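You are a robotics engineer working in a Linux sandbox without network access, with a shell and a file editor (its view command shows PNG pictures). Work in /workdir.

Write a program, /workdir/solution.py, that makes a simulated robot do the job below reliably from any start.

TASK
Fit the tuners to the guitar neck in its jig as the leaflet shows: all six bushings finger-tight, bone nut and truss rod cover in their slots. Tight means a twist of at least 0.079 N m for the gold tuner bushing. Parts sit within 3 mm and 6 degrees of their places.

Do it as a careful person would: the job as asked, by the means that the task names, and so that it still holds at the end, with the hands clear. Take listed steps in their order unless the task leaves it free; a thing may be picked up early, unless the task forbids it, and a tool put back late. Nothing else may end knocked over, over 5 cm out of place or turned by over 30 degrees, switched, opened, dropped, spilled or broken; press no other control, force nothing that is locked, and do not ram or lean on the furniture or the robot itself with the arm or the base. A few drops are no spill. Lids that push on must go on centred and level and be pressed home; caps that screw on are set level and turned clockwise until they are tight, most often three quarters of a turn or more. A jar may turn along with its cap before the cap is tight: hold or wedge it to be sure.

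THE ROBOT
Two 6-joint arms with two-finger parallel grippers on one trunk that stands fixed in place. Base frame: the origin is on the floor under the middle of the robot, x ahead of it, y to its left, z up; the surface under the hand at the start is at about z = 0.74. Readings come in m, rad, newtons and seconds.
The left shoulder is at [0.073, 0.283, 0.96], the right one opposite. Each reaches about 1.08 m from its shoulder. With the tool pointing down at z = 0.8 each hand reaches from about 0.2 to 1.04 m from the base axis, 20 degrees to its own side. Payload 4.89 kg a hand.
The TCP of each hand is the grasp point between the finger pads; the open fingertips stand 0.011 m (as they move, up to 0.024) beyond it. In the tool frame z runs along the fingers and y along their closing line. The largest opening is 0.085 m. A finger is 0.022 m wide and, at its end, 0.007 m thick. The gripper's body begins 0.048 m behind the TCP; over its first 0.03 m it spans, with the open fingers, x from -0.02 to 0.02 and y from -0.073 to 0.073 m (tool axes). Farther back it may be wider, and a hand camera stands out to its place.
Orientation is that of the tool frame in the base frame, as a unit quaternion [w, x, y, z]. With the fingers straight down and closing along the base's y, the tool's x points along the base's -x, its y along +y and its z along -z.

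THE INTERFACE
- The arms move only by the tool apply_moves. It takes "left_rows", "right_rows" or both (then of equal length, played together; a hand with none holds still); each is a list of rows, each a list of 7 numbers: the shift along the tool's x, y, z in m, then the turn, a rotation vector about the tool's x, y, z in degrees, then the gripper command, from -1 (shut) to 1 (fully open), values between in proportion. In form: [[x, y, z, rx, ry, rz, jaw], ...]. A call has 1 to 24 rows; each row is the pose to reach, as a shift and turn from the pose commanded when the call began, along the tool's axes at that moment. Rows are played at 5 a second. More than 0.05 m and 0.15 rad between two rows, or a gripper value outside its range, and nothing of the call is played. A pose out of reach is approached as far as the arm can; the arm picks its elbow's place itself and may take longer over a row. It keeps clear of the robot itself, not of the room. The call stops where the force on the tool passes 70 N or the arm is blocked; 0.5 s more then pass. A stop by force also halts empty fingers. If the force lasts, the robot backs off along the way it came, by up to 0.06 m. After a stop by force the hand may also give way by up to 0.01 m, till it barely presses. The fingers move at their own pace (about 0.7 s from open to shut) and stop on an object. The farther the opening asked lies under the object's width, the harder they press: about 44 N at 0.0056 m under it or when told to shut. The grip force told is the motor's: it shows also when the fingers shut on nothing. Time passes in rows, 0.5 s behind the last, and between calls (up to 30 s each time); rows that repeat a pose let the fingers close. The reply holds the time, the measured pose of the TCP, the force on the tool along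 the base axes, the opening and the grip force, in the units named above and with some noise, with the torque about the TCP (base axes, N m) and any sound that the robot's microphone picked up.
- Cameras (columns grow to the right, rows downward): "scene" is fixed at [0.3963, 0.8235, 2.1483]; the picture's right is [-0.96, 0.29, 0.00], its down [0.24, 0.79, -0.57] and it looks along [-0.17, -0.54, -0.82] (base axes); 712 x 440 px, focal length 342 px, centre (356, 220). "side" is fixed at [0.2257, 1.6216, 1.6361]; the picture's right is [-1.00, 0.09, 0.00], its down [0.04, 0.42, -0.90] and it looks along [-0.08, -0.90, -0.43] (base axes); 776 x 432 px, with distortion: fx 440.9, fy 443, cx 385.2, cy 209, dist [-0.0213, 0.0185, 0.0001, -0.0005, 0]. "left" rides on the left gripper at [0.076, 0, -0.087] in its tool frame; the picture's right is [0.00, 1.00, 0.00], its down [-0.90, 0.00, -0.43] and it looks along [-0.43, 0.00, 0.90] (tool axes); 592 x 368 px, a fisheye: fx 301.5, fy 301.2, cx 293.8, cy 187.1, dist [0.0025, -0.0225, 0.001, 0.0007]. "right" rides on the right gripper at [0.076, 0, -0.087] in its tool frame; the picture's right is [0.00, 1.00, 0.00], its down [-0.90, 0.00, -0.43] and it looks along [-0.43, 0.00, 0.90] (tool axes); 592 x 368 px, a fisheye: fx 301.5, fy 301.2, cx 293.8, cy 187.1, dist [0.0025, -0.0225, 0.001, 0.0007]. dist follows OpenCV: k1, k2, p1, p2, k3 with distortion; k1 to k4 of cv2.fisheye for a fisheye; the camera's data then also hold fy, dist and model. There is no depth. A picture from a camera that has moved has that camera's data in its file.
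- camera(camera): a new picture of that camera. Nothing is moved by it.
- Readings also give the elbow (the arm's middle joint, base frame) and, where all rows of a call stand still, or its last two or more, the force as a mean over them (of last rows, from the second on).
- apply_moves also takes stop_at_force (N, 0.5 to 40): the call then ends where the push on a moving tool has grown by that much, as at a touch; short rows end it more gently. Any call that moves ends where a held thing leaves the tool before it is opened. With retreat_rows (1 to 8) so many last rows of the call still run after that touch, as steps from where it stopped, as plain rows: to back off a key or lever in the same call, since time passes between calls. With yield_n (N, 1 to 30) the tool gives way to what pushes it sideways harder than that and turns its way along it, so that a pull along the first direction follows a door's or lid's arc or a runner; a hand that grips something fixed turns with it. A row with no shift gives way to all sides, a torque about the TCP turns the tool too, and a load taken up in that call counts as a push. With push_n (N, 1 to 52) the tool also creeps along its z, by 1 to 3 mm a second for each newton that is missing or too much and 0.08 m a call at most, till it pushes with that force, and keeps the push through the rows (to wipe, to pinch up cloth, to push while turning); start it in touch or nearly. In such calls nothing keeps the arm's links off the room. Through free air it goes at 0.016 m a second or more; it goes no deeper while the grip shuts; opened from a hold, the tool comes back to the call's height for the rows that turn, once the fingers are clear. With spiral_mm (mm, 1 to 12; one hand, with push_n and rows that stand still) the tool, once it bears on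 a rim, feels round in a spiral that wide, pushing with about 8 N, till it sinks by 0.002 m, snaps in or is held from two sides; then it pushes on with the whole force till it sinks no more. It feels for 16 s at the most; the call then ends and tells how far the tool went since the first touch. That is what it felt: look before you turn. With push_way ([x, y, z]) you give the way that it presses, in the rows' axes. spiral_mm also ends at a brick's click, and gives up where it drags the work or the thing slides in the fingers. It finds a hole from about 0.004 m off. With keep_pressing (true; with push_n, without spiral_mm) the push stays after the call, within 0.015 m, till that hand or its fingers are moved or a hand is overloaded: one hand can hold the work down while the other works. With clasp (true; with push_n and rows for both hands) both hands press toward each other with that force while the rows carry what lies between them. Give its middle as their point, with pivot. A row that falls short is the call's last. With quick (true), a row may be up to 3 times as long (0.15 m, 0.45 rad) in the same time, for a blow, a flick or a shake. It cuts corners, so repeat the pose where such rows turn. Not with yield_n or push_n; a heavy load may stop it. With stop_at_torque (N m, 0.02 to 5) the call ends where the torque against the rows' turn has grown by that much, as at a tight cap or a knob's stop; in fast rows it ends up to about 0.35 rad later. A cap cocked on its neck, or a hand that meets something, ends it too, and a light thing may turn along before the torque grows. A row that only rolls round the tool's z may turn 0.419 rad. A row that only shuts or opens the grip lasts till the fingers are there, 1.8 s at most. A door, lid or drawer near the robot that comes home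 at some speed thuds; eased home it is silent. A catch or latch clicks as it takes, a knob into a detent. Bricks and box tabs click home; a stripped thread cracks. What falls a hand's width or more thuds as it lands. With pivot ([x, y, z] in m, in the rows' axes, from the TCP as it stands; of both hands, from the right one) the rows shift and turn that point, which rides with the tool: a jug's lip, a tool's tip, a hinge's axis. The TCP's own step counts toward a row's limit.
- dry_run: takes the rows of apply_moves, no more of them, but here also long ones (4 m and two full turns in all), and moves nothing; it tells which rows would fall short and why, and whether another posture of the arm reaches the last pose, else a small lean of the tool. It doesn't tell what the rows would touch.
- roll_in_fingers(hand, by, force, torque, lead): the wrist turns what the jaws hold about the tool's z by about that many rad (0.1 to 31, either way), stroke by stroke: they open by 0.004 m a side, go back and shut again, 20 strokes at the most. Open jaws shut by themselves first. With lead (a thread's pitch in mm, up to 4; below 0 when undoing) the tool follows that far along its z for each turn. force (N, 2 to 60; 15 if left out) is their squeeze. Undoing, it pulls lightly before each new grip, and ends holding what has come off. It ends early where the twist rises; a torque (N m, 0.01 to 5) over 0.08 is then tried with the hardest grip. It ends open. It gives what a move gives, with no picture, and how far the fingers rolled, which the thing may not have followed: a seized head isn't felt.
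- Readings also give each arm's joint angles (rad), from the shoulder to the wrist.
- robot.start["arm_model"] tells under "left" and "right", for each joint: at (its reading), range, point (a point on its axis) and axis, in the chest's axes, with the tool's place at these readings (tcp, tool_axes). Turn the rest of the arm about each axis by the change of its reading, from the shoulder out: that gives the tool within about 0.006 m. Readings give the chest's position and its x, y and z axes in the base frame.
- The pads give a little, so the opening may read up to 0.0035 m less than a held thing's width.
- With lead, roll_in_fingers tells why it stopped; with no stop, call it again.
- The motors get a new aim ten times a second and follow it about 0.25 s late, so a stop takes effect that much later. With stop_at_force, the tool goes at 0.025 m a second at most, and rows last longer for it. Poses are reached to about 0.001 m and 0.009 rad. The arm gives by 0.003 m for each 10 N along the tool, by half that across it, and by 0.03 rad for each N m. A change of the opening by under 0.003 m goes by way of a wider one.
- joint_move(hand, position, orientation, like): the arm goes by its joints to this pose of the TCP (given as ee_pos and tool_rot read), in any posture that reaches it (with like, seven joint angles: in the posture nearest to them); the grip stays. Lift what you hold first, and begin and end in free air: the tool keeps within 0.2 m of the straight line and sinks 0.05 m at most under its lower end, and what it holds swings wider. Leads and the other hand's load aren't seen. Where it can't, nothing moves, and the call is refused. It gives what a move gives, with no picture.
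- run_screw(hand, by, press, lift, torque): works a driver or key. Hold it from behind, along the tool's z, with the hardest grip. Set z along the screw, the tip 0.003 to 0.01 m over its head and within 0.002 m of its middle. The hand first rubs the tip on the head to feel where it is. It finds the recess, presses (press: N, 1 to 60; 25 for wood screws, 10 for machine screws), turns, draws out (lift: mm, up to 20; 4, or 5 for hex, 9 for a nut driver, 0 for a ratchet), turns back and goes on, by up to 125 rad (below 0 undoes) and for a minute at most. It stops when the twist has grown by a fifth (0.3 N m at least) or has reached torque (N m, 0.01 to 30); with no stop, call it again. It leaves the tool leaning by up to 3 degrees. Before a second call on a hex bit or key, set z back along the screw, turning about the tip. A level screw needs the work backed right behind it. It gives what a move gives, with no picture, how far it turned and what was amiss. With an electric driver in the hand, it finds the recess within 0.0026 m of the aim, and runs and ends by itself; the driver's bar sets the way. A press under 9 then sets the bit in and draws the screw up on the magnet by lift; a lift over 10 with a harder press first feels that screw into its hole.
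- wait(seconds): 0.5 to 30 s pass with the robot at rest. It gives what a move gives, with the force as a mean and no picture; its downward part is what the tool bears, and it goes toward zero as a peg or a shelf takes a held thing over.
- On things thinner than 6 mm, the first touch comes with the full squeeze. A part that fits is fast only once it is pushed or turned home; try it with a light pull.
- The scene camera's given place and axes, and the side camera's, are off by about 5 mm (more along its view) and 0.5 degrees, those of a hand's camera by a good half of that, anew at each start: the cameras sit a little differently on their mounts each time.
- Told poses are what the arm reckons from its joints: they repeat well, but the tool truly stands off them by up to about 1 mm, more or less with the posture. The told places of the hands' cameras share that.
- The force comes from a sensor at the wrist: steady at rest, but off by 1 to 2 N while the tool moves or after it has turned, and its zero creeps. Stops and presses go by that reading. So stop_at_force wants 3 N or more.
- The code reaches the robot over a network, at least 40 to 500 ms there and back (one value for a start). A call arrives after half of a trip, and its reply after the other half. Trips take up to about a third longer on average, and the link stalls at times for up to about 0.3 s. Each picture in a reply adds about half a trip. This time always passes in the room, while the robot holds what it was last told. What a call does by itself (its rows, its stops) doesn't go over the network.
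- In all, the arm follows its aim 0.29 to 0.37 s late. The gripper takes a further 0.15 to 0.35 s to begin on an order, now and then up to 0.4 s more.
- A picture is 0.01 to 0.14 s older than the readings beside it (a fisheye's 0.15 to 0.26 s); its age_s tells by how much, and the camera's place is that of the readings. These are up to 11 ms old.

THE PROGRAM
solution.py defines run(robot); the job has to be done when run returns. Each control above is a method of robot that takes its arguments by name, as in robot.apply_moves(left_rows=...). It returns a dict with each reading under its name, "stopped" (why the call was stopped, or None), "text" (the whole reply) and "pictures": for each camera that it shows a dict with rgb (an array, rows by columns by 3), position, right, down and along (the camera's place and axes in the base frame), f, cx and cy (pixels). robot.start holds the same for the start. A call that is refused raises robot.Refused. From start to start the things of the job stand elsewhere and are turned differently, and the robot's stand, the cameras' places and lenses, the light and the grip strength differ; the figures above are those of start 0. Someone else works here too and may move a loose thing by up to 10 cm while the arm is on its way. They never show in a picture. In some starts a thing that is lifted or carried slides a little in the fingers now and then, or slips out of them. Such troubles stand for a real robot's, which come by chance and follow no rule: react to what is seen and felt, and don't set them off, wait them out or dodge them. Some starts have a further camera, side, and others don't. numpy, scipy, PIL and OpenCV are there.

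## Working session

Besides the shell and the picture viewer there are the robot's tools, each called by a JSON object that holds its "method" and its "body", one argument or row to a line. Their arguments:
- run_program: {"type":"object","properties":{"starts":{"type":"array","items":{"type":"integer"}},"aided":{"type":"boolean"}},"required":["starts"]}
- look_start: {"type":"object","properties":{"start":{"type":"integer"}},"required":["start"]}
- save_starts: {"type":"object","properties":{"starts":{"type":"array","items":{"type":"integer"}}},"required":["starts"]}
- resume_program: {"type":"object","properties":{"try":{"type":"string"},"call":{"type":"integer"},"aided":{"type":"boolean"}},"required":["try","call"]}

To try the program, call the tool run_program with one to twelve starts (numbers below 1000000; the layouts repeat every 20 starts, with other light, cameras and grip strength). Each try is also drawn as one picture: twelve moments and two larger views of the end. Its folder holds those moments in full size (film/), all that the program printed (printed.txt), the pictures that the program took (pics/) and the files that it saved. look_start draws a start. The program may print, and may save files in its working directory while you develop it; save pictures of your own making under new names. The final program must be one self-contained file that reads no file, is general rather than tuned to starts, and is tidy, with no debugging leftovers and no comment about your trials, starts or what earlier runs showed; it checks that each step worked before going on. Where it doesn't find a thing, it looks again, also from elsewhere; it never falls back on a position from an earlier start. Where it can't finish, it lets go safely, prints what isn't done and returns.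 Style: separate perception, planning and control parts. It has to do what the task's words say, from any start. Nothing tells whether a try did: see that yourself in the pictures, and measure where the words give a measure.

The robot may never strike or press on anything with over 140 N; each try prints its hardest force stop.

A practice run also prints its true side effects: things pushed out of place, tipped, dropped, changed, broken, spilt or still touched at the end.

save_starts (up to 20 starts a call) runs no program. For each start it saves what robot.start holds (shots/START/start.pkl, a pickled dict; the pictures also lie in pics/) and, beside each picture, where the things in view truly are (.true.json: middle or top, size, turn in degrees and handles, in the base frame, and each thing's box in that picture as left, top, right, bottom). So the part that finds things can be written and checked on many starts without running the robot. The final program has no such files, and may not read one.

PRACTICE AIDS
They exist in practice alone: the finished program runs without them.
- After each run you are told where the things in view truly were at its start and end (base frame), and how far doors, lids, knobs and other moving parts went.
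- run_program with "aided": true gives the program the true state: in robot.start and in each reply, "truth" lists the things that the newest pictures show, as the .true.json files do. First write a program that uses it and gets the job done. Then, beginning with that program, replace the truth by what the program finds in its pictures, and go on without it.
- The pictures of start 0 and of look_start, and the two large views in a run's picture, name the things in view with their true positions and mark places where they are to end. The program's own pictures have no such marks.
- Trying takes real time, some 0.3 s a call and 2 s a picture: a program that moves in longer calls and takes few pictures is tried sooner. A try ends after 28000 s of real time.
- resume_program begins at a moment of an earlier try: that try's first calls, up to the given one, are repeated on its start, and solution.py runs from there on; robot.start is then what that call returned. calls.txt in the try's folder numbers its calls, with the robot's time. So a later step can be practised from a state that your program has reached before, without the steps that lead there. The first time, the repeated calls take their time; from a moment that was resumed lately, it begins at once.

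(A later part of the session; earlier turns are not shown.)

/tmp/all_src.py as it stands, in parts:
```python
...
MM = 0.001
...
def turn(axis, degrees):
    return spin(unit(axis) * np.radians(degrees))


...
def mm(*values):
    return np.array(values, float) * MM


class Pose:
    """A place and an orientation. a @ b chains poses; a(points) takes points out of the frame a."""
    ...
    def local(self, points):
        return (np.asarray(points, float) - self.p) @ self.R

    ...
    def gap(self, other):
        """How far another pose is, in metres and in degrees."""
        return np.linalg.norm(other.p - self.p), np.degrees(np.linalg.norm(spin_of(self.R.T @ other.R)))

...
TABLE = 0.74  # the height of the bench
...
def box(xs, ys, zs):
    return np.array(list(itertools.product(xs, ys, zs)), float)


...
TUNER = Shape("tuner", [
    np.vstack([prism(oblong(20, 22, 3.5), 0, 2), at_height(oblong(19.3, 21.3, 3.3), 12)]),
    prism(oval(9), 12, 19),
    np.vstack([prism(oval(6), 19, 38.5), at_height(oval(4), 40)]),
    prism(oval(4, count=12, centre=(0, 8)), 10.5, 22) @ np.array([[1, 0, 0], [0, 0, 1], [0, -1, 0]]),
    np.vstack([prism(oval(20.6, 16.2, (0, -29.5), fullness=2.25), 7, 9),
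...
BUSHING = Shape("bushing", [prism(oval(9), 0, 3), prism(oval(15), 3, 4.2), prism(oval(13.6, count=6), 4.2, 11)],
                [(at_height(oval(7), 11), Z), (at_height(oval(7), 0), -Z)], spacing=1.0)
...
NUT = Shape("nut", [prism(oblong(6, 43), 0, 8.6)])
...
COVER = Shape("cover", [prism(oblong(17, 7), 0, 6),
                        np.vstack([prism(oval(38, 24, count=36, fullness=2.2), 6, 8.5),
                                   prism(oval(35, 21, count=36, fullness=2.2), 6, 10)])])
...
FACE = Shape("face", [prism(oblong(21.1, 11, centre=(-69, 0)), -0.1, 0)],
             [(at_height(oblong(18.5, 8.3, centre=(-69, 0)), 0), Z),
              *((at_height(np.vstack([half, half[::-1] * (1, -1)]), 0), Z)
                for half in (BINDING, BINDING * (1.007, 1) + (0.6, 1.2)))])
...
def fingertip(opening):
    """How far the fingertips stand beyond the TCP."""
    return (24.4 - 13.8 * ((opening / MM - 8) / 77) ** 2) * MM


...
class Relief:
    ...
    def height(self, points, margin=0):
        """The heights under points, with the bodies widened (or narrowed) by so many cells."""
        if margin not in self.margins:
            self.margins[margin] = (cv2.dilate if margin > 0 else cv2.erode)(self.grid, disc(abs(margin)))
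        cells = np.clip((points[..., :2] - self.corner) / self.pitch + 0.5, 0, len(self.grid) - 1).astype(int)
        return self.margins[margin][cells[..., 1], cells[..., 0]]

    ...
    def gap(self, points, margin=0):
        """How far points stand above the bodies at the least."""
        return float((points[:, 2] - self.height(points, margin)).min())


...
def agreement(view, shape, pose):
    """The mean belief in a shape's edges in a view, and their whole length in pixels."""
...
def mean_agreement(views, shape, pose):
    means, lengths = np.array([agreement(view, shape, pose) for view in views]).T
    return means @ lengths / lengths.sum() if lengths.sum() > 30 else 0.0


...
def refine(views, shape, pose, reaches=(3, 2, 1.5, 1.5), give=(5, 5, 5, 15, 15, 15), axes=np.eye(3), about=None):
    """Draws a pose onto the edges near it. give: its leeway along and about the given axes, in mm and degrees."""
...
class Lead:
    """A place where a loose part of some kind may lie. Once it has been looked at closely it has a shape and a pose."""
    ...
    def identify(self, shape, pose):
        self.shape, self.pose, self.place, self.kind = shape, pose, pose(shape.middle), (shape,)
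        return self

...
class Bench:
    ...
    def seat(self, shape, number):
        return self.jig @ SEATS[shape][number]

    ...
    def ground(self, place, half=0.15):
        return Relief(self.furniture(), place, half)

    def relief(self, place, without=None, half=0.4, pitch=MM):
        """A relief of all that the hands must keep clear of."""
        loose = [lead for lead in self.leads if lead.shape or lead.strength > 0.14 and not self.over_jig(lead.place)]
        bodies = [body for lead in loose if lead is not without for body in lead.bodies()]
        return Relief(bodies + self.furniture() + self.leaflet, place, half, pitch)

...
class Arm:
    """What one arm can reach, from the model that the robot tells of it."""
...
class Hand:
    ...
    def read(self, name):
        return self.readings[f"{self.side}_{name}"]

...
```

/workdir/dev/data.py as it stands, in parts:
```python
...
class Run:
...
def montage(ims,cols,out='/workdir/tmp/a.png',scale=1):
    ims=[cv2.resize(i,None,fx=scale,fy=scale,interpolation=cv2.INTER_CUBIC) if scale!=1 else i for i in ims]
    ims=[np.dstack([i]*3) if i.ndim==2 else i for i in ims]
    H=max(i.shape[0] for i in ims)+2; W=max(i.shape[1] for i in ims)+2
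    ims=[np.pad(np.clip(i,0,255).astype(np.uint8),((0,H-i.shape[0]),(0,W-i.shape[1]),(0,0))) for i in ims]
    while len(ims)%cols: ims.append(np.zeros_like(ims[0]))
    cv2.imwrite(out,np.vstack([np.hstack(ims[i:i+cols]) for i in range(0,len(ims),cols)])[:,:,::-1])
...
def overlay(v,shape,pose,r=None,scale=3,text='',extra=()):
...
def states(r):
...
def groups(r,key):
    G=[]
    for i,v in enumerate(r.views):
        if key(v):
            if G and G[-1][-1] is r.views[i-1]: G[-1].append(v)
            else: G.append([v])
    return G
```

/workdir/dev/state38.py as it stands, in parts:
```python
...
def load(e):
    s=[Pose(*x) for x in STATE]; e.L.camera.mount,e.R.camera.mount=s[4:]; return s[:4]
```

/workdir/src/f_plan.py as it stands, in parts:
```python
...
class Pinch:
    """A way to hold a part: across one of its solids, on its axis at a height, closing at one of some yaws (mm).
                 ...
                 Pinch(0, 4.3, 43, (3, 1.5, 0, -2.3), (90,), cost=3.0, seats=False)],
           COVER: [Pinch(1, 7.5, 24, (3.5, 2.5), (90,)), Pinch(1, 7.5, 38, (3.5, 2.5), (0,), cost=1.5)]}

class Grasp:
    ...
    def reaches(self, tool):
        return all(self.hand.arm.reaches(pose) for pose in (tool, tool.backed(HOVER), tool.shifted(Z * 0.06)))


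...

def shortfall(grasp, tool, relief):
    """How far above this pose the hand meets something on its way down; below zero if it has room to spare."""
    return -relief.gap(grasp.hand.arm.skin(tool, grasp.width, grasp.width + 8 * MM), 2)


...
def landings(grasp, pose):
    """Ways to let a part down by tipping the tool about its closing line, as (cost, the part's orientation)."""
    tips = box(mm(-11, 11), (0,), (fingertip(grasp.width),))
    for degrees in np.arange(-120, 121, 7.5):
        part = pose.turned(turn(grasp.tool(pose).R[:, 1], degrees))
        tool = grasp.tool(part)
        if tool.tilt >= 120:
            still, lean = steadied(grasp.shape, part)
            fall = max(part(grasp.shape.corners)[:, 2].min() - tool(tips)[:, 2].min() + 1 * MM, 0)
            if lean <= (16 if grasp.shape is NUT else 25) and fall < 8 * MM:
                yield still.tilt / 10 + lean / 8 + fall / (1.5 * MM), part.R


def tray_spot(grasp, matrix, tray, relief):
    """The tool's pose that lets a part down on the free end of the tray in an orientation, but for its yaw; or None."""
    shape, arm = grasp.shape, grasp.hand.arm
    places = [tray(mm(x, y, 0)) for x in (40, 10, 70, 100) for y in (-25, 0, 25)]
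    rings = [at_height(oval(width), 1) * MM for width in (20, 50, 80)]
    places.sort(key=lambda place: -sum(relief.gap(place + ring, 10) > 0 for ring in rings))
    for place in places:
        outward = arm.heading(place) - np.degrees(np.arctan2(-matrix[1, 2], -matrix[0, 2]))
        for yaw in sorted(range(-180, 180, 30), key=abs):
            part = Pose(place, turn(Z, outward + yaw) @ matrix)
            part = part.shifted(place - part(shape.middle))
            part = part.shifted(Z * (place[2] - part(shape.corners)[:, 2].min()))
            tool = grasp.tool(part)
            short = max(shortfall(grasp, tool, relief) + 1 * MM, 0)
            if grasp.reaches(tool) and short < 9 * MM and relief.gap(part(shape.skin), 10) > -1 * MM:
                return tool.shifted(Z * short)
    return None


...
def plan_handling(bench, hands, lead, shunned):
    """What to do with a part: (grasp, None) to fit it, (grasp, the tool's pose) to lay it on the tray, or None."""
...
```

```bash
cd /workdir && cat dev/drops.py dev/rec.py && cat dev/data.py && ls dev && sed -n 1,160p src/c_view.py
```

```text
SHORT=1
def SETUP(job,R):
    rng=np.random.default_rng(int(abs(R.start['left_ee_pos'][0]*1e4+R.start['right_ee_pos'][1]*1e6))+SEED); bench=job.observer.bench
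    plan={TUNER:set(rng.choice(7,2,replace=False)),BUSHING:set(rng.choice(4,2,replace=False)),NUT:{0},COVER:{0},NECK:{0} if rng.random()<NECK_SHARE else set()}
    count={s:-1 for s in plan}; seen=[]; play=Hand.play
    print('drops',{s.name:sorted(map(int,v)) for s,v in plan.items()})
    def dropping(self,poses,**o):
        g=self.grasp; poses=list(poses)
        if g and 'stop_at_force' not in o and len(poses)>=10 and not any(g is x for x in seen):
            seen.append(g); count[g.shape]+=1
            if count[g.shape] in plan[g.shape]:
                k=int(rng.integers(1,len(poses)-1))
                play(self,poses[:k],**o); R.say('DROP',g.shape.name,'row',k,'of',len(poses))
                self.width=min(g.width+0.02,WIDEST); play(self,(poses[k:]+poses[-1:]*3)[:3],**o)
                self.width=0.0; play(self,[self.aim]*4)
                return 'the held thing left the tool (test)'
        return play(self,poses,**o)
    Hand.play=dropping
    step=job.steps[3]; step.done=lambda: len(bench.fast[BUSHING])>=3
SEED=0; NECK_SHARE=0.5

# ---------------- development only ----------------
import pickle, io, base64, time as _time, traceback as _tb
np.set_printoptions(precision=4,suppress=True,linewidth=200)
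_T=open('trace.txt','w',buffering=1)
class Rec:
    def __init__(s,robot):
        s._r=robot; s.start=dict(robot.start); s.start['pictures']=dict(s.start.get('pictures',{})); s.n=0
        for h in('left','right'):
            if h not in s.start['pictures']: s.start['pictures'][h]=robot.camera(camera=h)['pictures'][h]; s.n+=1
        s.Refused=robot.Refused; s.last=dict(robot.start); s.tag=''; s.truth=robot.start.get('truth'); s.f=open('log.pkl','wb'); s.depth=0; s.pics=0
    def say(s,*a):
        print('%7.1f #%-4d'%(s.last['time'],s.n),' '*s.depth,*a,file=_T)
    def __getattr__(s,name):
        f=getattr(s._r,name)
        def g(**kw):
            r=f(**kw); s.n+=1
            if name=='camera':
                d={k:v for k,v in s.last.items() if k not in('pictures','arm_model','text','truth')}
                s.pics+=1
                d.update(side=kw['camera'],tag=s.tag,truth=r.get('truth'),call=s.n,pic={k:v for k,v in r['pictures'][kw['camera']].items() if k!='rgb'},mount=(lambda m:(m.p,m.R))(getattr(s.job.observer,kw['camera']).camera.mount))
                s.truth=r.get('truth'); pickle.dump(d,s.f); s.f.flush(); s.say('. camera',kw['camera'],'view',s.pics-1)
            elif name!='dry_run':
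                s.last=r; h=kw.get('hand') or ('left' if 'left_rows' in kw else 'right')
                notes=[l for l in r['text'].split('\n') if any(w in l for w in('reach','short','sound','heard','thud','spiral','rolled','slid','left the'))]
                opt={k:v for k,v in kw.items() if 'rows' not in k and v is not False and k!='push_way'}
                s.say('.',name,h,len(kw.get(h+'_rows',[])),opt or '','p',np.array(r[h+'_ee_pos']),'F',r[h+'_wrist_force'],'o %.4f'%r[h+'_opening'],r['stopped'] or '',*notes)
            return r
        return g
_SH={s.name:s for s in(TUNER,BUSHING,NUT,COVER,NECK)}
def _fmt(x):
    if isinstance(x,Pose): return 'P(%s yaw %.1f tilt %.1f)'%(x.p,x.yaw,x.tilt)
    if isinstance(x,Shape): return x.name
    if isinstance(x,Hand): return x.side
    if isinstance(x,Lead): return 'Lead(%s %s s%.2f %s)'%(x.shape.name if x.shape else None,_fmt(x.pose) if x.shape else x.place,x.strength,x.kind[0].name)
    if isinstance(x,Grasp): return 'Grasp(%s %s held %s z%s w%.1f o%.1f c%.2f)'%(x.hand.side,x.shape.name,x.held.p/MM,x.held.R[:,2].round(2),x.width/MM,x.opening/MM,x.cost)
    if isinstance(x,View): return 'V'
    if isinstance(x,(list,tuple)): return '['+', '.join(map(_fmt,x))+']'
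    if isinstance(x,(Relief,Bench,Camera)): return '_'
    if isinstance(x,float): return '%.4f'%x
    return str(x)
_R=[None]
def _truth(place,r=0.03):
    T=_R[0].truth or []
    return ['%s %s yaw %s tilt %s'%(t['name'],np.array(t['centre']),t.get('yaw'),t.get('tilt')) for t in T if apart(t['centre'],place)<r and any(k in t['name'] for k in('tuner','bushing','bone','cover','neck')) and 'jig' not in t['name']]
def _wrap(owner,name,method=True,post=None,quiet=False):
    f=owner[name] if isinstance(owner,dict) else getattr(owner,name)
    def g(*a,**k):
        R=_R[0]; t=_time.process_time(); args=', '.join(map(_fmt,a[1 if method else 0:]))
        if not quiet: R.say('>',name,args)
        R.depth+=2; old=R.tag; R.tag=old+'/'+name
        try: r=f(*a,**k)
        except Setback as e:
            R.depth-=2; R.tag=old; R.say('!',name,e); raise
        R.depth-=2; R.tag=old
        if r is not None or quiet: R.say('<',name,args if quiet else '','=',_fmt(r),'cpu %.1f'%(_time.process_time()-t))
        if post: post(R,r,*a)
        return r
    if isinstance(owner,dict): owner[name]=g
    else: setattr(owner,name,g)
def _post_find(R,r,*a): R.say('  middle',r.place,'TRUTH',_truth(r.place,0.015))
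def _post_inspect(R,r,self,shape,numbers,*a):
    for p,n in zip(r,numbers):
        s=self.bench.seat(shape,n)
        R.say('  off',n,p and (p(shape.middle)-s(shape.middle))/MM,p and 'deg %.1f tilt %.1f'%(p.gap(s)[1],p.tilt),'seat',s(shape.middle),'TRUTH',[t for t in _truth(s.p,0.015) if t.split(' [')[0].endswith(shape.name) or shape.name+' ' in t and (shape is BUSHING or 'bushing' not in t)])
def _post_jig(R,r,self,*a): R.say('  jig',_fmt(self.bench.jig))
def _post_survey(R,r,self):
    b=self.bench; R.say('jig',_fmt(b.jig),'tray',_fmt(b.tray),'neck',_fmt(b.neck),'leaflet',len(b.leaflet))
    for l in b.leads[:24]: R.say('  ',_fmt(l))
def _post_study(R,r,self,views,place,*a):
    for l in self.leads:
        if apart(l.place,place)<0.06: R.say('  ',_fmt(l))
for _o,_ns in((Observer,'overlook sweep find_neck calibrate look_round'),(PartFitter,'fetch pick insert feel_in set_down recover press tighten reach_for_hexagon'),(NeckFitter,'advance find_seat locate pick watch lower lies_right put_back recover'),(Hand,'let_go')):
    for _n in _ns.split(): _wrap(_o,_n)
_wrap(Observer,'find',post=_post_find); _wrap(Observer,'inspect',post=_post_inspect); _wrap(Observer,'survey',post=_post_survey); _wrap(Bench,'study',post=_post_study); _wrap(Observer,'measure_jig',post=_post_jig)
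for _n in 'plan_handling fit_headstock fit_fretboard fit_slab plausible locate'.split(): _wrap(globals(),_n,method=False,quiet=True)
class _P(pickle.Pickler):
    def persistent_id(s,o):
        if isinstance(o,Shape): return 'S'+o.name
        if isinstance(o,Hand): return 'H'+o.side
        if isinstance(o,type) and o.__module__==Pose.__module__: return 'C'+o.__name__
class _U(pickle.Unpickler):
    def persistent_load(s,i): return _SH[i[1:]] if i[0]=='S' else getattr(s.job.observer,i[1:]) if i[0]=='H' else globals()[i[1:]]
def _state(job):
    f=job.observer; b=io.BytesIO()
    _P(b).dump(dict(bench=f.bench.__dict__,parts=dict(shunned=job.parts.shunned,origin=job.parts.origin),observer=dict(sweeps=f.sweeps,gauge=f.gauge),hands={h.side:{k:v for k,v in h.__dict__.items() if k not in('robot','readings')} for h in f.hands}))
    return b.getvalue()
RESUME=None; SHORT=False; STOP=None; SETUP=None
def run(robot):
    R=_R[0]=Rec(robot); t0=_time.time()
    if RESUME:
        u=_U(io.BytesIO(base64.b64decode(RESUME))); global Arm
        keep=Arm
        class Arm:
            def __init__(s,*a): pass
        job=u.job=Job(R); Arm=keep; st=u.load(); bench=job.observer.bench
        for k in('filled','fast'): getattr(bench,k).update(st['bench'].pop(k))
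        bench.__dict__.update(st['bench']); job.parts.__dict__.update(st['parts']); job.observer.__dict__.update(st['observer'])
        for h in job.observer.hands: h.__dict__.update(st['hands'][h.side])
        R.n=RESUME_N+R.n
    else: job=Job(R)
    R.job=job; rec=job.recover; cp=open('states.pkl','wb'); bench=job.observer.bench
    def recover():
        pickle.dump((R.n,_state(job)),cp); cp.flush(); R.say('CHECKPOINT',R.n,{s.name:(len(v),len(bench.fast[s])) for s,v in bench.filled.items()})
        if STOP and STOP(job): raise StopIteration
        return rec()
    job.recover=recover
    if SHORT:
        tighten=job.parts.tighten
        job.parts.tighten=lambda n: tighten(n) if len(bench.fast[BUSHING])<SHORT-1 else bench.fast[BUSHING].add(n)
    if SETUP: SETUP(job,R)
    try: job.run()
    except StopIteration: print('stopped early')
    except Exception: _tb.print_exc(file=_T); print(_tb.format_exc()[-1500:])
    print('sim %.0f s, calls %d, pics %d, cpu %.0f, real %.0f'%(R.last['time'],R.n,R.pics,_time.process_time(),_time.time()-t0))
import pickle,glob,sys,os,re,time
sys.path.insert(0,'/workdir')
def load_src():
    g={}
    src=''.join(open(f).read() for f in sorted(glob.glob('/workdir/src/*.py')))
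    open('/tmp/all_src.py','w').write(src)
    exec(compile(src,'/tmp/all_src.py','exec'),g); return g
globals().update(load_src())
np.set_printoptions(precision=3,suppress=True,linewidth=220)
def rpose(d,h):
    q=d[h+'_tool_rot']; return Pose(d[h+'_ee_pos'],Rotation.from_quat([*q[1:],q[0]]).as_matrix())
class Run:
    def __init__(s,folder):
        s.folder=folder; s.start=int(folder.split('start')[-1]); s.log=[]; f=open(folder+'/log.pkl','rb')
        while True:
            try: x=pickle.load(f)
            except EOFError: break
            s.log+=x if isinstance(x,list) else [x]
        files=sorted([f for f in glob.glob(folder+'/pics/*.png') if not os.path.basename(f).startswith('000_')],key=lambda f:int(os.path.basename(f).split('_')[0]))
        files=files[-len(s.log):] if len(files)>len(s.log) else files
        s.cams={}; s.views=[]
        for d,f in zip(s.log,files):
            h=d['side']; pic=dict(d['pic'],rgb=cv2.imread(f)[:,:,::-1].copy()); t=rpose(d,h)
            if h not in s.cams: s.cams[h]=Camera(pic,t)
            cam=s.cams[h]
            if 'mount' in d: cam=Camera(pic,t); cam.mount=Pose(*d['mount'])
            v=View(pic,t,d[h+'_opening'],cam); v.tag=d['tag']; v.side=h; v.truth=d['truth']; v.file=f; v.d=d; s.views.append(v)
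        c=folder+'/cal.pkl'
        if os.path.exists(c):
            for h,(p,R) in pickle.load(open(c,'rb')).items():
                if h in s.cams: s.cams[h].mount=Pose(p,R)
    def get(s,tag,side=None): return [v for v in s.views if v.tag.startswith(tag) and side in(None,v.side)]
    def things(s,views=None):
        T={}
        for v in views or s.get('survey')+s.get('block')+s.get('calib'):
            for t in v.truth or []: T[(t['name'],tuple(t['centre']))]=t
        return list(T.values())
    def thing(s,key):
        r=[t for t in s.things(s.views) if key in t['name']]; return r[0] if r else None
SETS=sorted(glob.glob('/workdir/runs/00[789]_start*'),key=lambda f:int(f.split('start')[-1]))
def montage(ims,cols,out='/workdir/tmp/a.png',scale=1):
    ims=[cv2.resize(i,None,fx=scale,fy=scale,interpolation=cv2.INTER_CUBIC) if scale!=1 else i for i in ims]
    ims=[np.dstack([i]*3) if i.ndim==2 else i for i in ims]
    H=max(i.shape[0] for i in ims)+2; W=max(i.shape[1] for i in ims)+2
    ims=[np.pad(np.clip(i,0,255).astype(np.uint8),((0,H-i.shape[0]),(0,W-i.shape[1]),(0,0))) for i in ims]
    while len(ims)%cols: ims.append(np.zeros_like(ims[0]))
    cv2.imwrite(out,np.vstack([np.hstack(ims[i:i+cols]) for i in range(0,len(ims),cols)])[:,:,::-1])
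def label(im,text):
    im=np.ascontiguousarray(np.clip(im,0,255).astype(np.uint8)); cv2.putText(im,text,(2,11),0,0.4,(0,255,255),1); return im
def crop(v,p,r=40):
    u=np.round(v.project(np.array(p))).astype(int); im=np.pad(v.rgb,((r,r),(r,r),(0,0))); u=np.clip(u,0,[591,367])
    return im[u[1]:u[1]+2*r,u[0]:u[0]+2*r]
def overlay(v,shape,pose,r=None,scale=3,text='',extra=()):
    c=v.project(pose(shape.middle)); r=r or int(shape.radius*v.focal[0]/np.linalg.norm(pose.p-v.pose.p)*1.25)+3
    u=np.clip(np.round(c).astype(int),0,[591,367]); im=np.pad(v.rgb,((r,r),(r,r),(0,0)))[u[1]:u[1]+2*r,u[0]:u[0]+2*r]
    im=cv2.resize(im,None,fx=scale,fy=scale,interpolation=cv2.INTER_CUBIC); im=np.ascontiguousarray((255*(im/255.)**0.8).astype(np.uint8))
    for (sh,po),col in zip([(shape,pose),*extra],[(0,255,255),(255,0,255),(0,255,0)]*9):
        _,px,_,_=trace(v,sh,po)
        for q in (px-u+r+0.5)*scale-0.5:
            x,y=np.round(q).astype(int)
            if 0<=x<im.shape[1] and 0<=y<im.shape[0]: im[y,x]=col
    return label(im,text)
SH={'tuner':TUNER,'bushing':BUSHING,'nut':NUT,'cover':COVER}
def pairs(r):
    for a,b in zip(r.views,r.views[1:]):
        if a.tag.startswith('top') and b.tag.startswith('pre'):
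            _,k,x,y=a.tag.split(); c=np.array([float(x),float(y)])
            ts=[t for t in b.truth if t['name'].endswith(k) and np.linalg.norm(t['centre'][:2]-c)<0.004]
            if ts: yield k,ts[0],a,b
def yawerr(k,pose,t):
    if k=='tuner': return (pose.yaw-t['yaw']+180)%360-180
    p=60 if k=='bushing' else 180
    return (pose.yaw-t['yaw']+p/2)%p-p/2
def states(r):
    f=open(r.folder+'/states.pkl','rb'); S={}
    class U(pickle.Unpickler):
        def persistent_load(s,i): return {x.name:x for x in(TUNER,BUSHING,NUT,COVER,NECK)}[i[1:]] if i[0]=='S' else None if i[0]=='H' else globals()[i[1:]]
    import io
    while True:
        try: n,s=pickle.load(f)
        except EOFError: break
        b=Bench(); b.__dict__.update(U(io.BytesIO(s)).load()['bench']); S[n]=b
    return S
def groups(r,key):
    G=[]
    for i,v in enumerate(r.views):
        if key(v):
            if G and G[-1][-1] is r.views[i-1]: G[-1].append(v)
            else: G.append([v])
    return G
base.py
build.sh
cam.py
d1.py
data.py
drops.py
e1.py
e2.py
e3.py
e4.py
finds.py
rec.py
report.py
resume.py
state38.py
t_nut.py
t_study.py
x1.py
x2.py
x3.py
x4.py
x5.py
x6.py
x7.py
x_common.py


# ======================================================================================================================
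# Perception
# ======================================================================================================================

class Camera:
    """Where a hand's camera sits on its tool."""

    def __init__(self, picture, tool):
        axes = Rotation.from_matrix(np.column_stack([picture[key] for key in ("right", "down", "along")]))
        self.mount = tool.inverse() @ Pose(picture["position"], axes.as_matrix())


class View:
    """One picture of a hand's camera, with the pose of the tool when it was taken."""

    def __init__(self, picture, tool, opening, camera):
        self.rgb, self.tool, self.opening, self.camera = picture["rgb"], tool, opening, camera
        self.focal = np.array([picture["f"], picture["fy"]])
        self.centre = np.array([picture["cx"], picture["cy"]])
        self.dist = np.array(picture["dist"])

    @property
    def pose(self):
        return self.tool @ self.camera.mount

    def bend(self, angle):
        k, square = self.dist, angle * angle
        return 1 + square * (k[0] + square * (k[1] + square * (k[2] + square * k[3])))

    def project(self, points):
        q = self.pose.local(points)
        radius = np.hypot(q[..., 0], q[..., 1]) + 1e-12
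        angle = np.minimum(np.arctan2(radius, q[..., 2]), 1.5)
        return q[..., :2] * (angle * self.bend(angle) / radius)[..., None] * self.focal + self.centre

    def rays(self, pixels):
        flat = (np.asarray(pixels, float) - self.centre) / self.focal
        radius = np.linalg.norm(flat, axis=-1) + 1e-12
        angle = radius
        for _ in range(6):
            angle = radius / self.bend(angle)
        side = flat * (np.sin(angle) / radius)[..., None]
        return np.concatenate([side, np.cos(angle)[..., None]], -1) @ self.pose.R.T

    def hit(self, pixels, height):
        """Where the rays of pixels meet a level plane."""
        rays, eye = self.rays(pixels), self.pose.p
        return eye + rays * ((height - eye[2]) / np.minimum(rays[..., 2], -1e-3))[..., None]

    def paint(self, bodies):
        """The pixels that convex bodies cover."""
        mask = np.zeros(self.rgb.shape[:2], np.uint8)
        for corners in bodies:
            cv2.fillConvexPoly(mask, cv2.convexHull(np.round(self.project(corners) * 8).astype(np.int32)), 1, shift=3)
        return mask

    def free(self):
        """1 for the pixels that show the room, 0 for the hand's own fingers and the picture's border."""
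        mask = self.paint(self.tool(body * MM) for bodies in hand_bodies(self.opening)[:2] for body in bodies)
        rows, columns = np.indices(mask.shape)
        mask[np.hypot(columns - self.centre[0], rows - self.centre[1]) > 1.0 * self.focal[0]] = 1
        mask[:2], mask[-2:] = 1, 1
        return 1 - mask

    def slopes(self):
        """The picture's relative change along its columns and its rows, for each of three mixes of colours."""
        smooth = cv2.GaussianBlur(self.rgb.astype(np.float32), (0, 0), 0.8)
        level = cv2.GaussianBlur(smooth, (0, 0), 3.0) + 14
        mixes = np.array([[0.33, 0.34, 0.33], [1.1, -1.1, 0], [0.4, 0.4, -0.8]], np.float32).T
        return [(cv2.Sobel(smooth, -1, *way, scale=1 / 8) / level) @ mixes for way in ((1, 0), (0, 1))]

    def gold(self):
        """From 0 to 1: how much each pixel looks like brass, in shade or in glare."""
        (red, blue), green = tints(self.rgb), self.rgb[..., 1].copy()
        yellow = (np.clip((-blue - 0.5) / 0.35, 0, 1) * (red < 0.75)).astype(np.float32)
        glint = cv2.morphologyEx(yellow, cv2.MORPH_CLOSE, disc(4)) * (green > 1.15 * cv2.medianBlur(green, 61))
        return np.max([yellow, glint, np.clip((green - 215.0) / 25, 0, 1)], axis=0).astype(np.float32)

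    def contrast(self, pixels, normals):
        """How sharply the picture changes at pixels across the given normals, less its change along the edge."""
        columns, rows = (sample(slope, pixels) for slope in self.slopes)
        across = np.linalg.norm(columns * normals[..., :1] + rows * normals[..., 1:], axis=-1)
        along = np.linalg.norm(columns * normals[..., 1:] - rows * normals[..., :1], axis=-1)
        return np.maximum(across - along, 0)


def disc(radius):
    return (np.hypot(*np.ogrid[-radius:radius + 1, -radius:radius + 1]) <= radius + 0.3).astype(np.uint8)


def sample(image, pixels, method=cv2.INTER_LINEAR):
    """An image's values at pixels that lie between its own."""
    grid = np.asarray(pixels, np.float32)
    values = cv2.remap(image, grid if grid.ndim == 3 else grid.reshape(-1, 1, 2), None, method)
    return values.reshape(*grid.shape[:-1], *image.shape[2:])


class Flat:
    """A view redrawn as a map of a plane, or of a relief: its columns run along the frame's x, its rows along its y."""

    def __init__(self, view, frame, size, pitch, relief=None):
        self.frame, self.pitch = frame, pitch
        self.half = np.round(np.array(size) / pitch / 2).astype(int)
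        rows, columns = np.indices(2 * self.half[::-1] + 1)
        self.points = self.point(np.dstack([columns, rows]))
        if relief:
            self.points[..., 2] += relief.height(self.points)
        self.pixels = view.project(self.points)
        self.free = sample(view.free, self.pixels, cv2.INTER_NEAREST) > 0
        self.rays = unit(view.pose.p - self.points)
        self.rgb = sample(view.rgb, self.pixels, cv2.INTER_CUBIC).astype(np.float32)

    @property
    def light(self):
        return np.log(np.maximum(self.rgb[..., 1:].sum(2), 0) + 20)

    def point(self, cells):
        flat = (np.asarray(cells) - self.half) * self.pitch
        return self.frame(np.concatenate([flat, np.zeros_like(flat[..., :1])], -1))

    def cell(self, points):
        return self.frame.local(points)[..., :2] / self.pitch + self.half


def tints(rgb):
    """How red and how blue colours are beside their green, as logarithms."""
    red, green, blue = np.moveaxis(np.log(np.maximum(rgb, 0) + 4.0), -1, 0)
    return red - green, blue - green


class Relief:
    """The heights of convex bodies over the bench, on a grid round a place."""

    def __init__(self, bodies, centre, half=0.3, pitch=MM):
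        self.corner, self.pitch, self.margins = np.asarray(centre)[:2] - half, pitch, {}
        self.grid = np.full((int(2 * half / pitch),) * 2, TABLE, np.float32)
        for corners in sorted(bodies, key=lambda corners: corners[:, 2].max()):
            outline = cv2.convexHull(np.round((corners[:, :2] - self.corner) / pitch * 8).astype(np.int32))
            cv2.fillConvexPoly(self.grid, outline, float(corners[:, 2].max()), shift=3)

    def height(self, points, margin=0):
        """The heights under points, with the bodies widened (or narrowed) by so many cells."""
        if margin not in self.margins:
            self.margins[margin] = (cv2.dilate if margin > 0 else cv2.erode)(self.grid, disc(abs(margin)))
        cells = np.clip((points[..., :2] - self.corner) / self.pitch + 0.5, 0, len(self.grid) - 1).astype(int)
        return self.margins[margin][cells[..., 1], cells[..., 0]]

    def hides(self, points, rays):
        """Which points lie behind a body for an eye that is along the rays from them."""
        steps = (points + rays * length for length in mm(4, 10, 18, 28, 40, 55))
        return np.any([step[..., 2] < self.height(step) for step in steps], axis=0)

    def gap(self, points, margin=0):
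        """How far points stand above the bodies at the least."""
        return float((points[:, 2] - self.height(points, margin)).min())
```

```bash
cd /workdir && python - <<'EOF'
import re
p='src/f_plan.py'; s=open(p).read()
s=s.replace('''           COVER: [Pinch(1, 7.5, 24, (3.5, 2.5), (90,)), Pinch(1, 7.5, 38, (3.5, 2.5), (0,), cost=1.5)]}''',
'''           COVER: [Pinch(1, 7.5, 24, (3.5, 2.5), (90,)), Pinch(1, 7.5, 38, (3.5, 2.5), (0,), cost=1.5),
                   Pinch(0, 1.2, 17, (2, 1), (0,), cost=1.0, seats=False)]}''')
s=s.replace('''def shortfall(grasp, tool, relief):''','''# How far a part may lean, in degrees, and fall when it is let go, and still come to lie as planned.
LANDING = {TUNER: (25, 8 * MM), BUSHING: (25, 8 * MM), NUT: (16, 8 * MM), COVER: (45, 16 * MM)}


def shortfall(grasp, tool, relief):''')
s=s.replace('''    tips = box(mm(-11, 11), (0,), (fingertip(grasp.width),))
    for degrees''','''    tips, (most_lean, most_fall) = box(mm(-11, 11), (0,), (fingertip(grasp.width),)), LANDING[grasp.shape]
    for degrees''')
s=s.replace('''            if lean <= (16 if grasp.shape is NUT else 25) and fall < 8 * MM:
                yield still.tilt / 10 + lean / 8 + fall / (1.5 * MM), part.R''','''            if lean <= most_lean and fall < most_fall:
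                yield still.tilt / 10 + 3 * lean / most_lean + 5.3 * fall / most_fall, part.R''')
s=s.replace('''if grasp.reaches(tool) and short < 9 * MM and relief.gap(part(shape.skin), 10) > -1 * MM:''','''if grasp.reaches(tool) and short < LANDING[shape][1] + MM and relief.gap(part(shape.skin), 10) > -MM:''')
open(p,'w').write(s)
EOF
cat > dev/t_cover.py <<'EOF'
exec(open('/workdir/dev/data.py').read())
r=Run(glob.glob('runs/025_start22')[0]); S=states(r); n=sorted(S)[-3]; b=S[n]
st=pickle.load(open('shots/2/start.pkl','rb'))
class H:
    def __init__(s,side): s.side=side; s.arm=Arm(st,side)
hands=[H('left'),H('right')]
b.leads=[]
rng=np.random.default_rng(0)
for k in range(14):
    place=b.tray(mm(rng.uniform(0,140),rng.uniform(-60,60),0)) if k%2 else np.array([rng.uniform(0.45,0.8),rng.uniform(0.1,0.2),TABLE])
    g=b.ground(place); place[2]=g.height(place)
    pose=Pose(place+Z*0.010,turn(Z,rng.uniform(0,360))@turn(X,180))
    lead=Lead(place,1,(COVER,)).identify(COVER,pose); b.leads=[lead]
    t=time.time(); plan=plan_handling(b,hands,lead,[])
    if not plan: print(place,'none'); continue
    grasp,tool=plan
    part=tool@grasp.held
    print(place,'w %.0f'%(grasp.width/MM),'pick lean %.0f'%(180-grasp.tool(pose).tilt),'drop lean %.0f'%(180-tool.tilt),'part tilt %.0f'%part.tilt,'fall %.1f'%((part(COVER.corners)[:,2].min()-0.75)/MM),'held',grasp.held.p/MM,'t %.1f'%(time.time()-t))
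EOF
python dev/t_cover.py
```

```text
[0.673 0.127 0.75 ] w 17 pick lean 60 drop lean 45 part tilt 75 fall 16.2 held [-7.461  0.    22.611] t 0.8
[0.602 0.173 0.75 ] w 17 pick lean 60 drop lean 45 part tilt 75 fall 16.2 held [-7.461  0.    22.611] t 0.8
[0.662 0.173 0.75 ] w 17 pick lean 60 drop lean 45 part tilt 75 fall 16.2 held [-7.461  0.    22.611] t 0.8
[0.731 0.174 0.75 ] w 17 pick lean 60 drop lean 45 part tilt 75 fall 16.2 held [-7.461  0.    22.611] t 0.8
[0.75  0.103 0.75 ] w 17 pick lean 52 drop lean 52 part tilt 75 fall 6.7 held [ 7.548  0.    22.481] t 0.7
[0.625 0.179 0.75 ] w 17 pick lean 60 drop lean 45 part tilt 75 fall 16.2 held [-7.461  0.    22.611] t 0.8
[0.555 0.142 0.75 ] w 17 pick lean 60 drop lean 45 part tilt 75 fall 16.2 held [-7.461  0.    22.611] t 0.8
[0.617 0.156 0.75 ] w 17 pick lean 52 drop lean 52 part tilt 75 fall 6.7 held [ 7.548  0.    22.481] t 0.8
[0.665 0.138 0.75 ] w 17 pick lean 60 drop lean 45 part tilt 75 fall 16.2 held [-7.461 -0.    22.611] t 0.8
[0.737 0.158 0.75 ] w 17 pick lean 52 drop lean 52 part tilt 75 fall 6.7 held [ 7.548  0.    22.481] t 0.8
[0.691 0.139 0.75 ] w 17 pick lean 52 drop lean 52 part tilt 75 fall 6.7 held [ 7.548  0.    22.481] t 0.9
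[0.701 0.139 0.75 ] w 17 pick lean 52 drop lean 52 part tilt 75 fall 6.7 held [ 7.548 -0.    22.481] t 0.7
[0.62  0.189 0.75 ] w 17 pick lean 60 drop lean 45 part tilt 75 fall 16.2 held [-7.461 -0.    22.611] t 0.8
[0.65  0.144 0.75 ] w 17 pick lean 60 drop lean 45 part tilt 75 fall 16.2 held [-7.461  0.    22.611] t 0.7
```

```bash
cd /workdir && grep -h -A0 "off 0" runs/02[45]_start*/trace.txt | grep -i cover | cut -c1-230 | head -60
```

```text
 2546.3 #735         off 0 [-0.2213  0.1519  1.6555] deg 1.6 tilt 1.6 seat [ 0.6502 -0.1265  0.7945] TRUTH ['cream truss rod cover [ 0.65  -0.125  0.795] yaw -90.0 tilt 0']
 2566.6 #744       off 0 [-0.2246  0.4394  1.7332] deg 2.1 tilt 2.1 seat [ 0.65   -0.1265  0.7946] TRUTH ['cream truss rod cover [ 0.65  -0.125  0.795] yaw -90.0 tilt 0']
 2232.1 #684         off 0 [0.3947 0.01   1.4659] deg 3.0 tilt 2.7 seat [ 0.8001 -0.0257  0.7947] TRUTH ['cream truss rod cover [ 0.801 -0.025  0.795] yaw 90.0 tilt 0']
 2250.1 #693       off 0 [0.176  0.0527 1.4946] deg 2.6 tilt 2.3 seat [ 0.8003 -0.0257  0.7948] TRUTH ['cream truss rod cover [ 0.8   -0.025  0.795] yaw 90.0 tilt 0']
 2187.7 #632         off 0 [ 0.0639 -0.2302  1.378 ] deg 1.9 tilt 1.9 seat [0.6997 0.0247 0.7943] TRUTH ['cream truss rod cover [0.7   0.024 0.795] yaw -90.0 tilt 0']
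 2213.9 #647       off 0 [-0.2337 -0.4157  1.238 ] deg 2.1 tilt 2.1 seat [0.7    0.0249 0.7944] TRUTH ['cream truss rod cover [0.7   0.024 0.795] yaw -90.0 tilt 0']
 1934.2 #589         off 0 [-0.1959 -0.4134  1.6711] deg 1.4 tilt 1.3 seat [ 0.7    -0.1258  0.7939] TRUTH ['cream truss rod cover [ 0.7   -0.126  0.795] yaw 90.0 tilt 0']
 1950.2 #598       off 0 [-0.1723 -0.3809  1.5082] deg 1.1 tilt 1.1 seat [ 0.6999 -0.1257  0.794 ] TRUTH ['cream truss rod cover [ 0.7   -0.126  0.795] yaw 90.0 tilt 0']
 2048.8 #616         off 0 [0.0892 0.2819 1.5349] deg 1.4 tilt 0.4 seat [0.6998 0.0243 0.7953] TRUTH ['cream truss rod cover [0.7   0.025 0.795] yaw 91.0 tilt 0']
 2065.7 #625       off 0 [0.0002 0.34   1.7131] deg 1.6 tilt 1.1 seat [0.7    0.0242 0.7951] TRUTH ['cream truss rod cover [0.7   0.025 0.795] yaw 91.0 tilt 0']
 2076.1 #637         off 0 [-0.1147  0.0832  1.6486] deg 3.1 tilt 2.8 seat [ 0.7998 -0.0254  0.7943] TRUTH ['cream truss rod cover [ 0.8   -0.025  0.795] yaw -90.0 tilt 0']
 2093.5 #646       off 0 [-0.1052 -0.0165  1.5745] deg 3.2 tilt 2.9 seat [ 0.7999 -0.0254  0.7946] TRUTH ['cream truss rod cover [ 0.8   -0.025  0.795] yaw -90.0 tilt 0']
 2003.9 #633         off 0 [0.172  0.1973 1.6003] deg 2.7 tilt 2.3 seat [ 0.6507 -0.0743  0.7946] TRUTH ['cream truss rod cover [ 0.65  -0.075  0.795] yaw 90.0 tilt 0']
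 2020.0 #642       off 0 [0.177  0.244  1.6956] deg 2.6 tilt 2.4 seat [ 0.6506 -0.0742  0.7944] TRUTH ['cream truss rod cover [ 0.65  -0.075  0.795] yaw 90.0 tilt 0']
 2133.9 #612         off 0 [0.1502 0.1799 1.8547] deg 3.2 tilt 2.4 seat [ 0.6009 -0.0249  0.7945] TRUTH ['cream truss rod cover [ 0.601 -0.025  0.795] yaw 91.0 tilt 0']
 2152.0 #621       off 0 [0.2309 0.3076 1.8852] deg 3.2 tilt 2.2 seat [ 0.6006 -0.0249  0.7946] TRUTH ['cream truss rod cover [ 0.601 -0.025  0.795] yaw 91.0 tilt 0']
 2076.8 #637         off 0 [-0.4151  0.235   1.5479] deg 3.7 tilt 3.2 seat [ 0.75   -0.0757  0.7952] TRUTH ['cream truss rod cover [ 0.75  -0.075  0.795] yaw -90.0 tilt 0']
 2093.8 #646       off 0 [-0.4037  0.2817  1.4989] deg 3.4 tilt 3.0 seat [ 0.7499 -0.0758  0.7953] TRUTH ['cream truss rod cover [ 0.75  -0.075  0.795] yaw -90.0 tilt 0']
 2036.9 #607         off 0 [ 0.2929 -0.225   1.5241] deg 1.8 tilt 1.4 seat [ 0.6506 -0.0747  0.7951] TRUTH ['cream truss rod cover [ 0.65  -0.075  0.795] yaw 91.0 tilt 0']
 2053.8 #616       off 0 [ 0.2316 -0.1645  1.5463] deg 2.1 tilt 1.4 seat [ 0.6508 -0.075   0.7948] TRUTH ['cream truss rod cover [ 0.65  -0.075  0.795] yaw 91.0 tilt 0']
 1493.8 #822         off 0 [-0.0287  0.3029  1.4351] deg 1.7 tilt 1.7 seat [ 0.7006 -0.0261  0.7954] TRUTH ['cream truss rod cover [ 0.7   -0.025  0.795] yaw -90.0 tilt 0']
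 1511.6 #831       off 0 [-0.1034  0.3422  1.4878] deg 1.4 tilt 1.3 seat [ 0.7007 -0.0264  0.7949] TRUTH ['cream truss rod cover [ 0.7   -0.025  0.795] yaw -90.0 tilt 0']
 1245.0 #782       off 0 [-0.2563  0.0568  1.5855] deg 2.0 tilt 1.8 seat [ 0.6996 -0.1258  0.7946] TRUTH ['cream truss rod cover [ 0.7   -0.125  0.795] yaw 88.0 tilt 0']
 1261.2 #791       off 0 [-0.1729 -0.0328  1.4411] deg 1.6 tilt 0.9 seat [ 0.6995 -0.1257  0.7945] TRUTH ['cream truss rod cover [ 0.7   -0.125  0.795] yaw 88.0 tilt 0']
 1338.8 #802         off 0 [0.2039 0.215  1.7582] deg 1.8 tilt 1.6 seat [ 0.6505 -0.1253  0.7944] TRUTH ['cream truss rod cover [ 0.651 -0.125  0.795] yaw -90.0 tilt 0']
 1356.0 #811       off 0 [0.3567 0.1252 1.7752] deg 1.8 tilt 1.5 seat [ 0.6506 -0.1253  0.7944] TRUTH ['cream truss rod cover [ 0.651 -0.125  0.795] yaw -90.0 tilt 0']
 1495.6 #882         off 0 None None seat [ 0.701  -0.0259  0.7946] TRUTH ['cream truss rod cover [ 0.7   -0.026  0.795] yaw -90.0 tilt 0']
 1662.4 #981         off 0 [-0.6484 -0.2695  1.87  ] deg 0.6 tilt 0.4 seat [ 0.7011 -0.026   0.7947] TRUTH ['cream truss rod cover [ 0.701 -0.026  0.795] yaw 89.0 tilt 0']
 1687.2 #996       off 0 [-0.7715 -0.272   2.0542] deg 0.7 tilt 0.1 seat [ 0.7011 -0.026   0.7945] TRUTH ['cream truss rod cover [ 0.701 -0.026  0.795] yaw 89.0 tilt 0']
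```

```bash
cd /workdir && cat > /tmp/t1.py <<'EOF'
exec(open('/workdir/dev/data.py').read())
ims=[]
for f in sorted(glob.glob('runs/024_start*'))[:8]:
    r=Run(f); S=states(r); b=S[max(S)]
    G=groups(r,lambda v:'press/inspect' in v.tag)
    if not b.filled[COVER] or not G: continue
    g=G[-1]; seat=b.seat(COVER,0)
    pose=refine(g,COVER,seat,(4,3,2,1.5,1.5),(2,2,2,4,4,8),seat.R)
    print(f,len(g),seat.local(pose.p)/MM,[round(agreement(v,FACE,b.neck)[0],2) for v in g],mean_agreement(g,COVER,pose),mean_agreement(g,COVER,seat))
    for v in g[:2]: ims.append(overlay(v,COVER,seat,r=60,scale=3,text=f[-7:]))
montage(ims,4)
EOF
python /tmp/t1.py
```

```text
runs/024_start22 2 [0.879 0.027 2.041] [0.39, 0.46] 0.53574532856911 0.27953787060683005
runs/024_start23 2 [-0.117  0.023  1.72 ] [0.39, 0.52] 0.5561750410714297 0.271799966304744
runs/024_start24 5 [-0.378  0.101  1.605] [0.34, 0.48, 0.46, 0.47, 0.48] 0.5472931719621561 0.3120662493322265
runs/024_start25 2 [-0.339  0.605  1.7  ] [0.34, 0.44] 0.5531460818894843 0.36363375478316334
runs/024_start26 2 [0.17  0.203 1.745] [0.38, 0.47] 0.5450591980657967 0.29374532980274776
runs/024_start27 2 [0.337 0.347 2.128] [0.35, 0.44] 0.5267842955228128 0.25113780225741583
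runs/024_start30 2 [ 0.316 -0.035  1.897] [0.4, 0.52] 0.5466355676408182 0.24995769908666454
```

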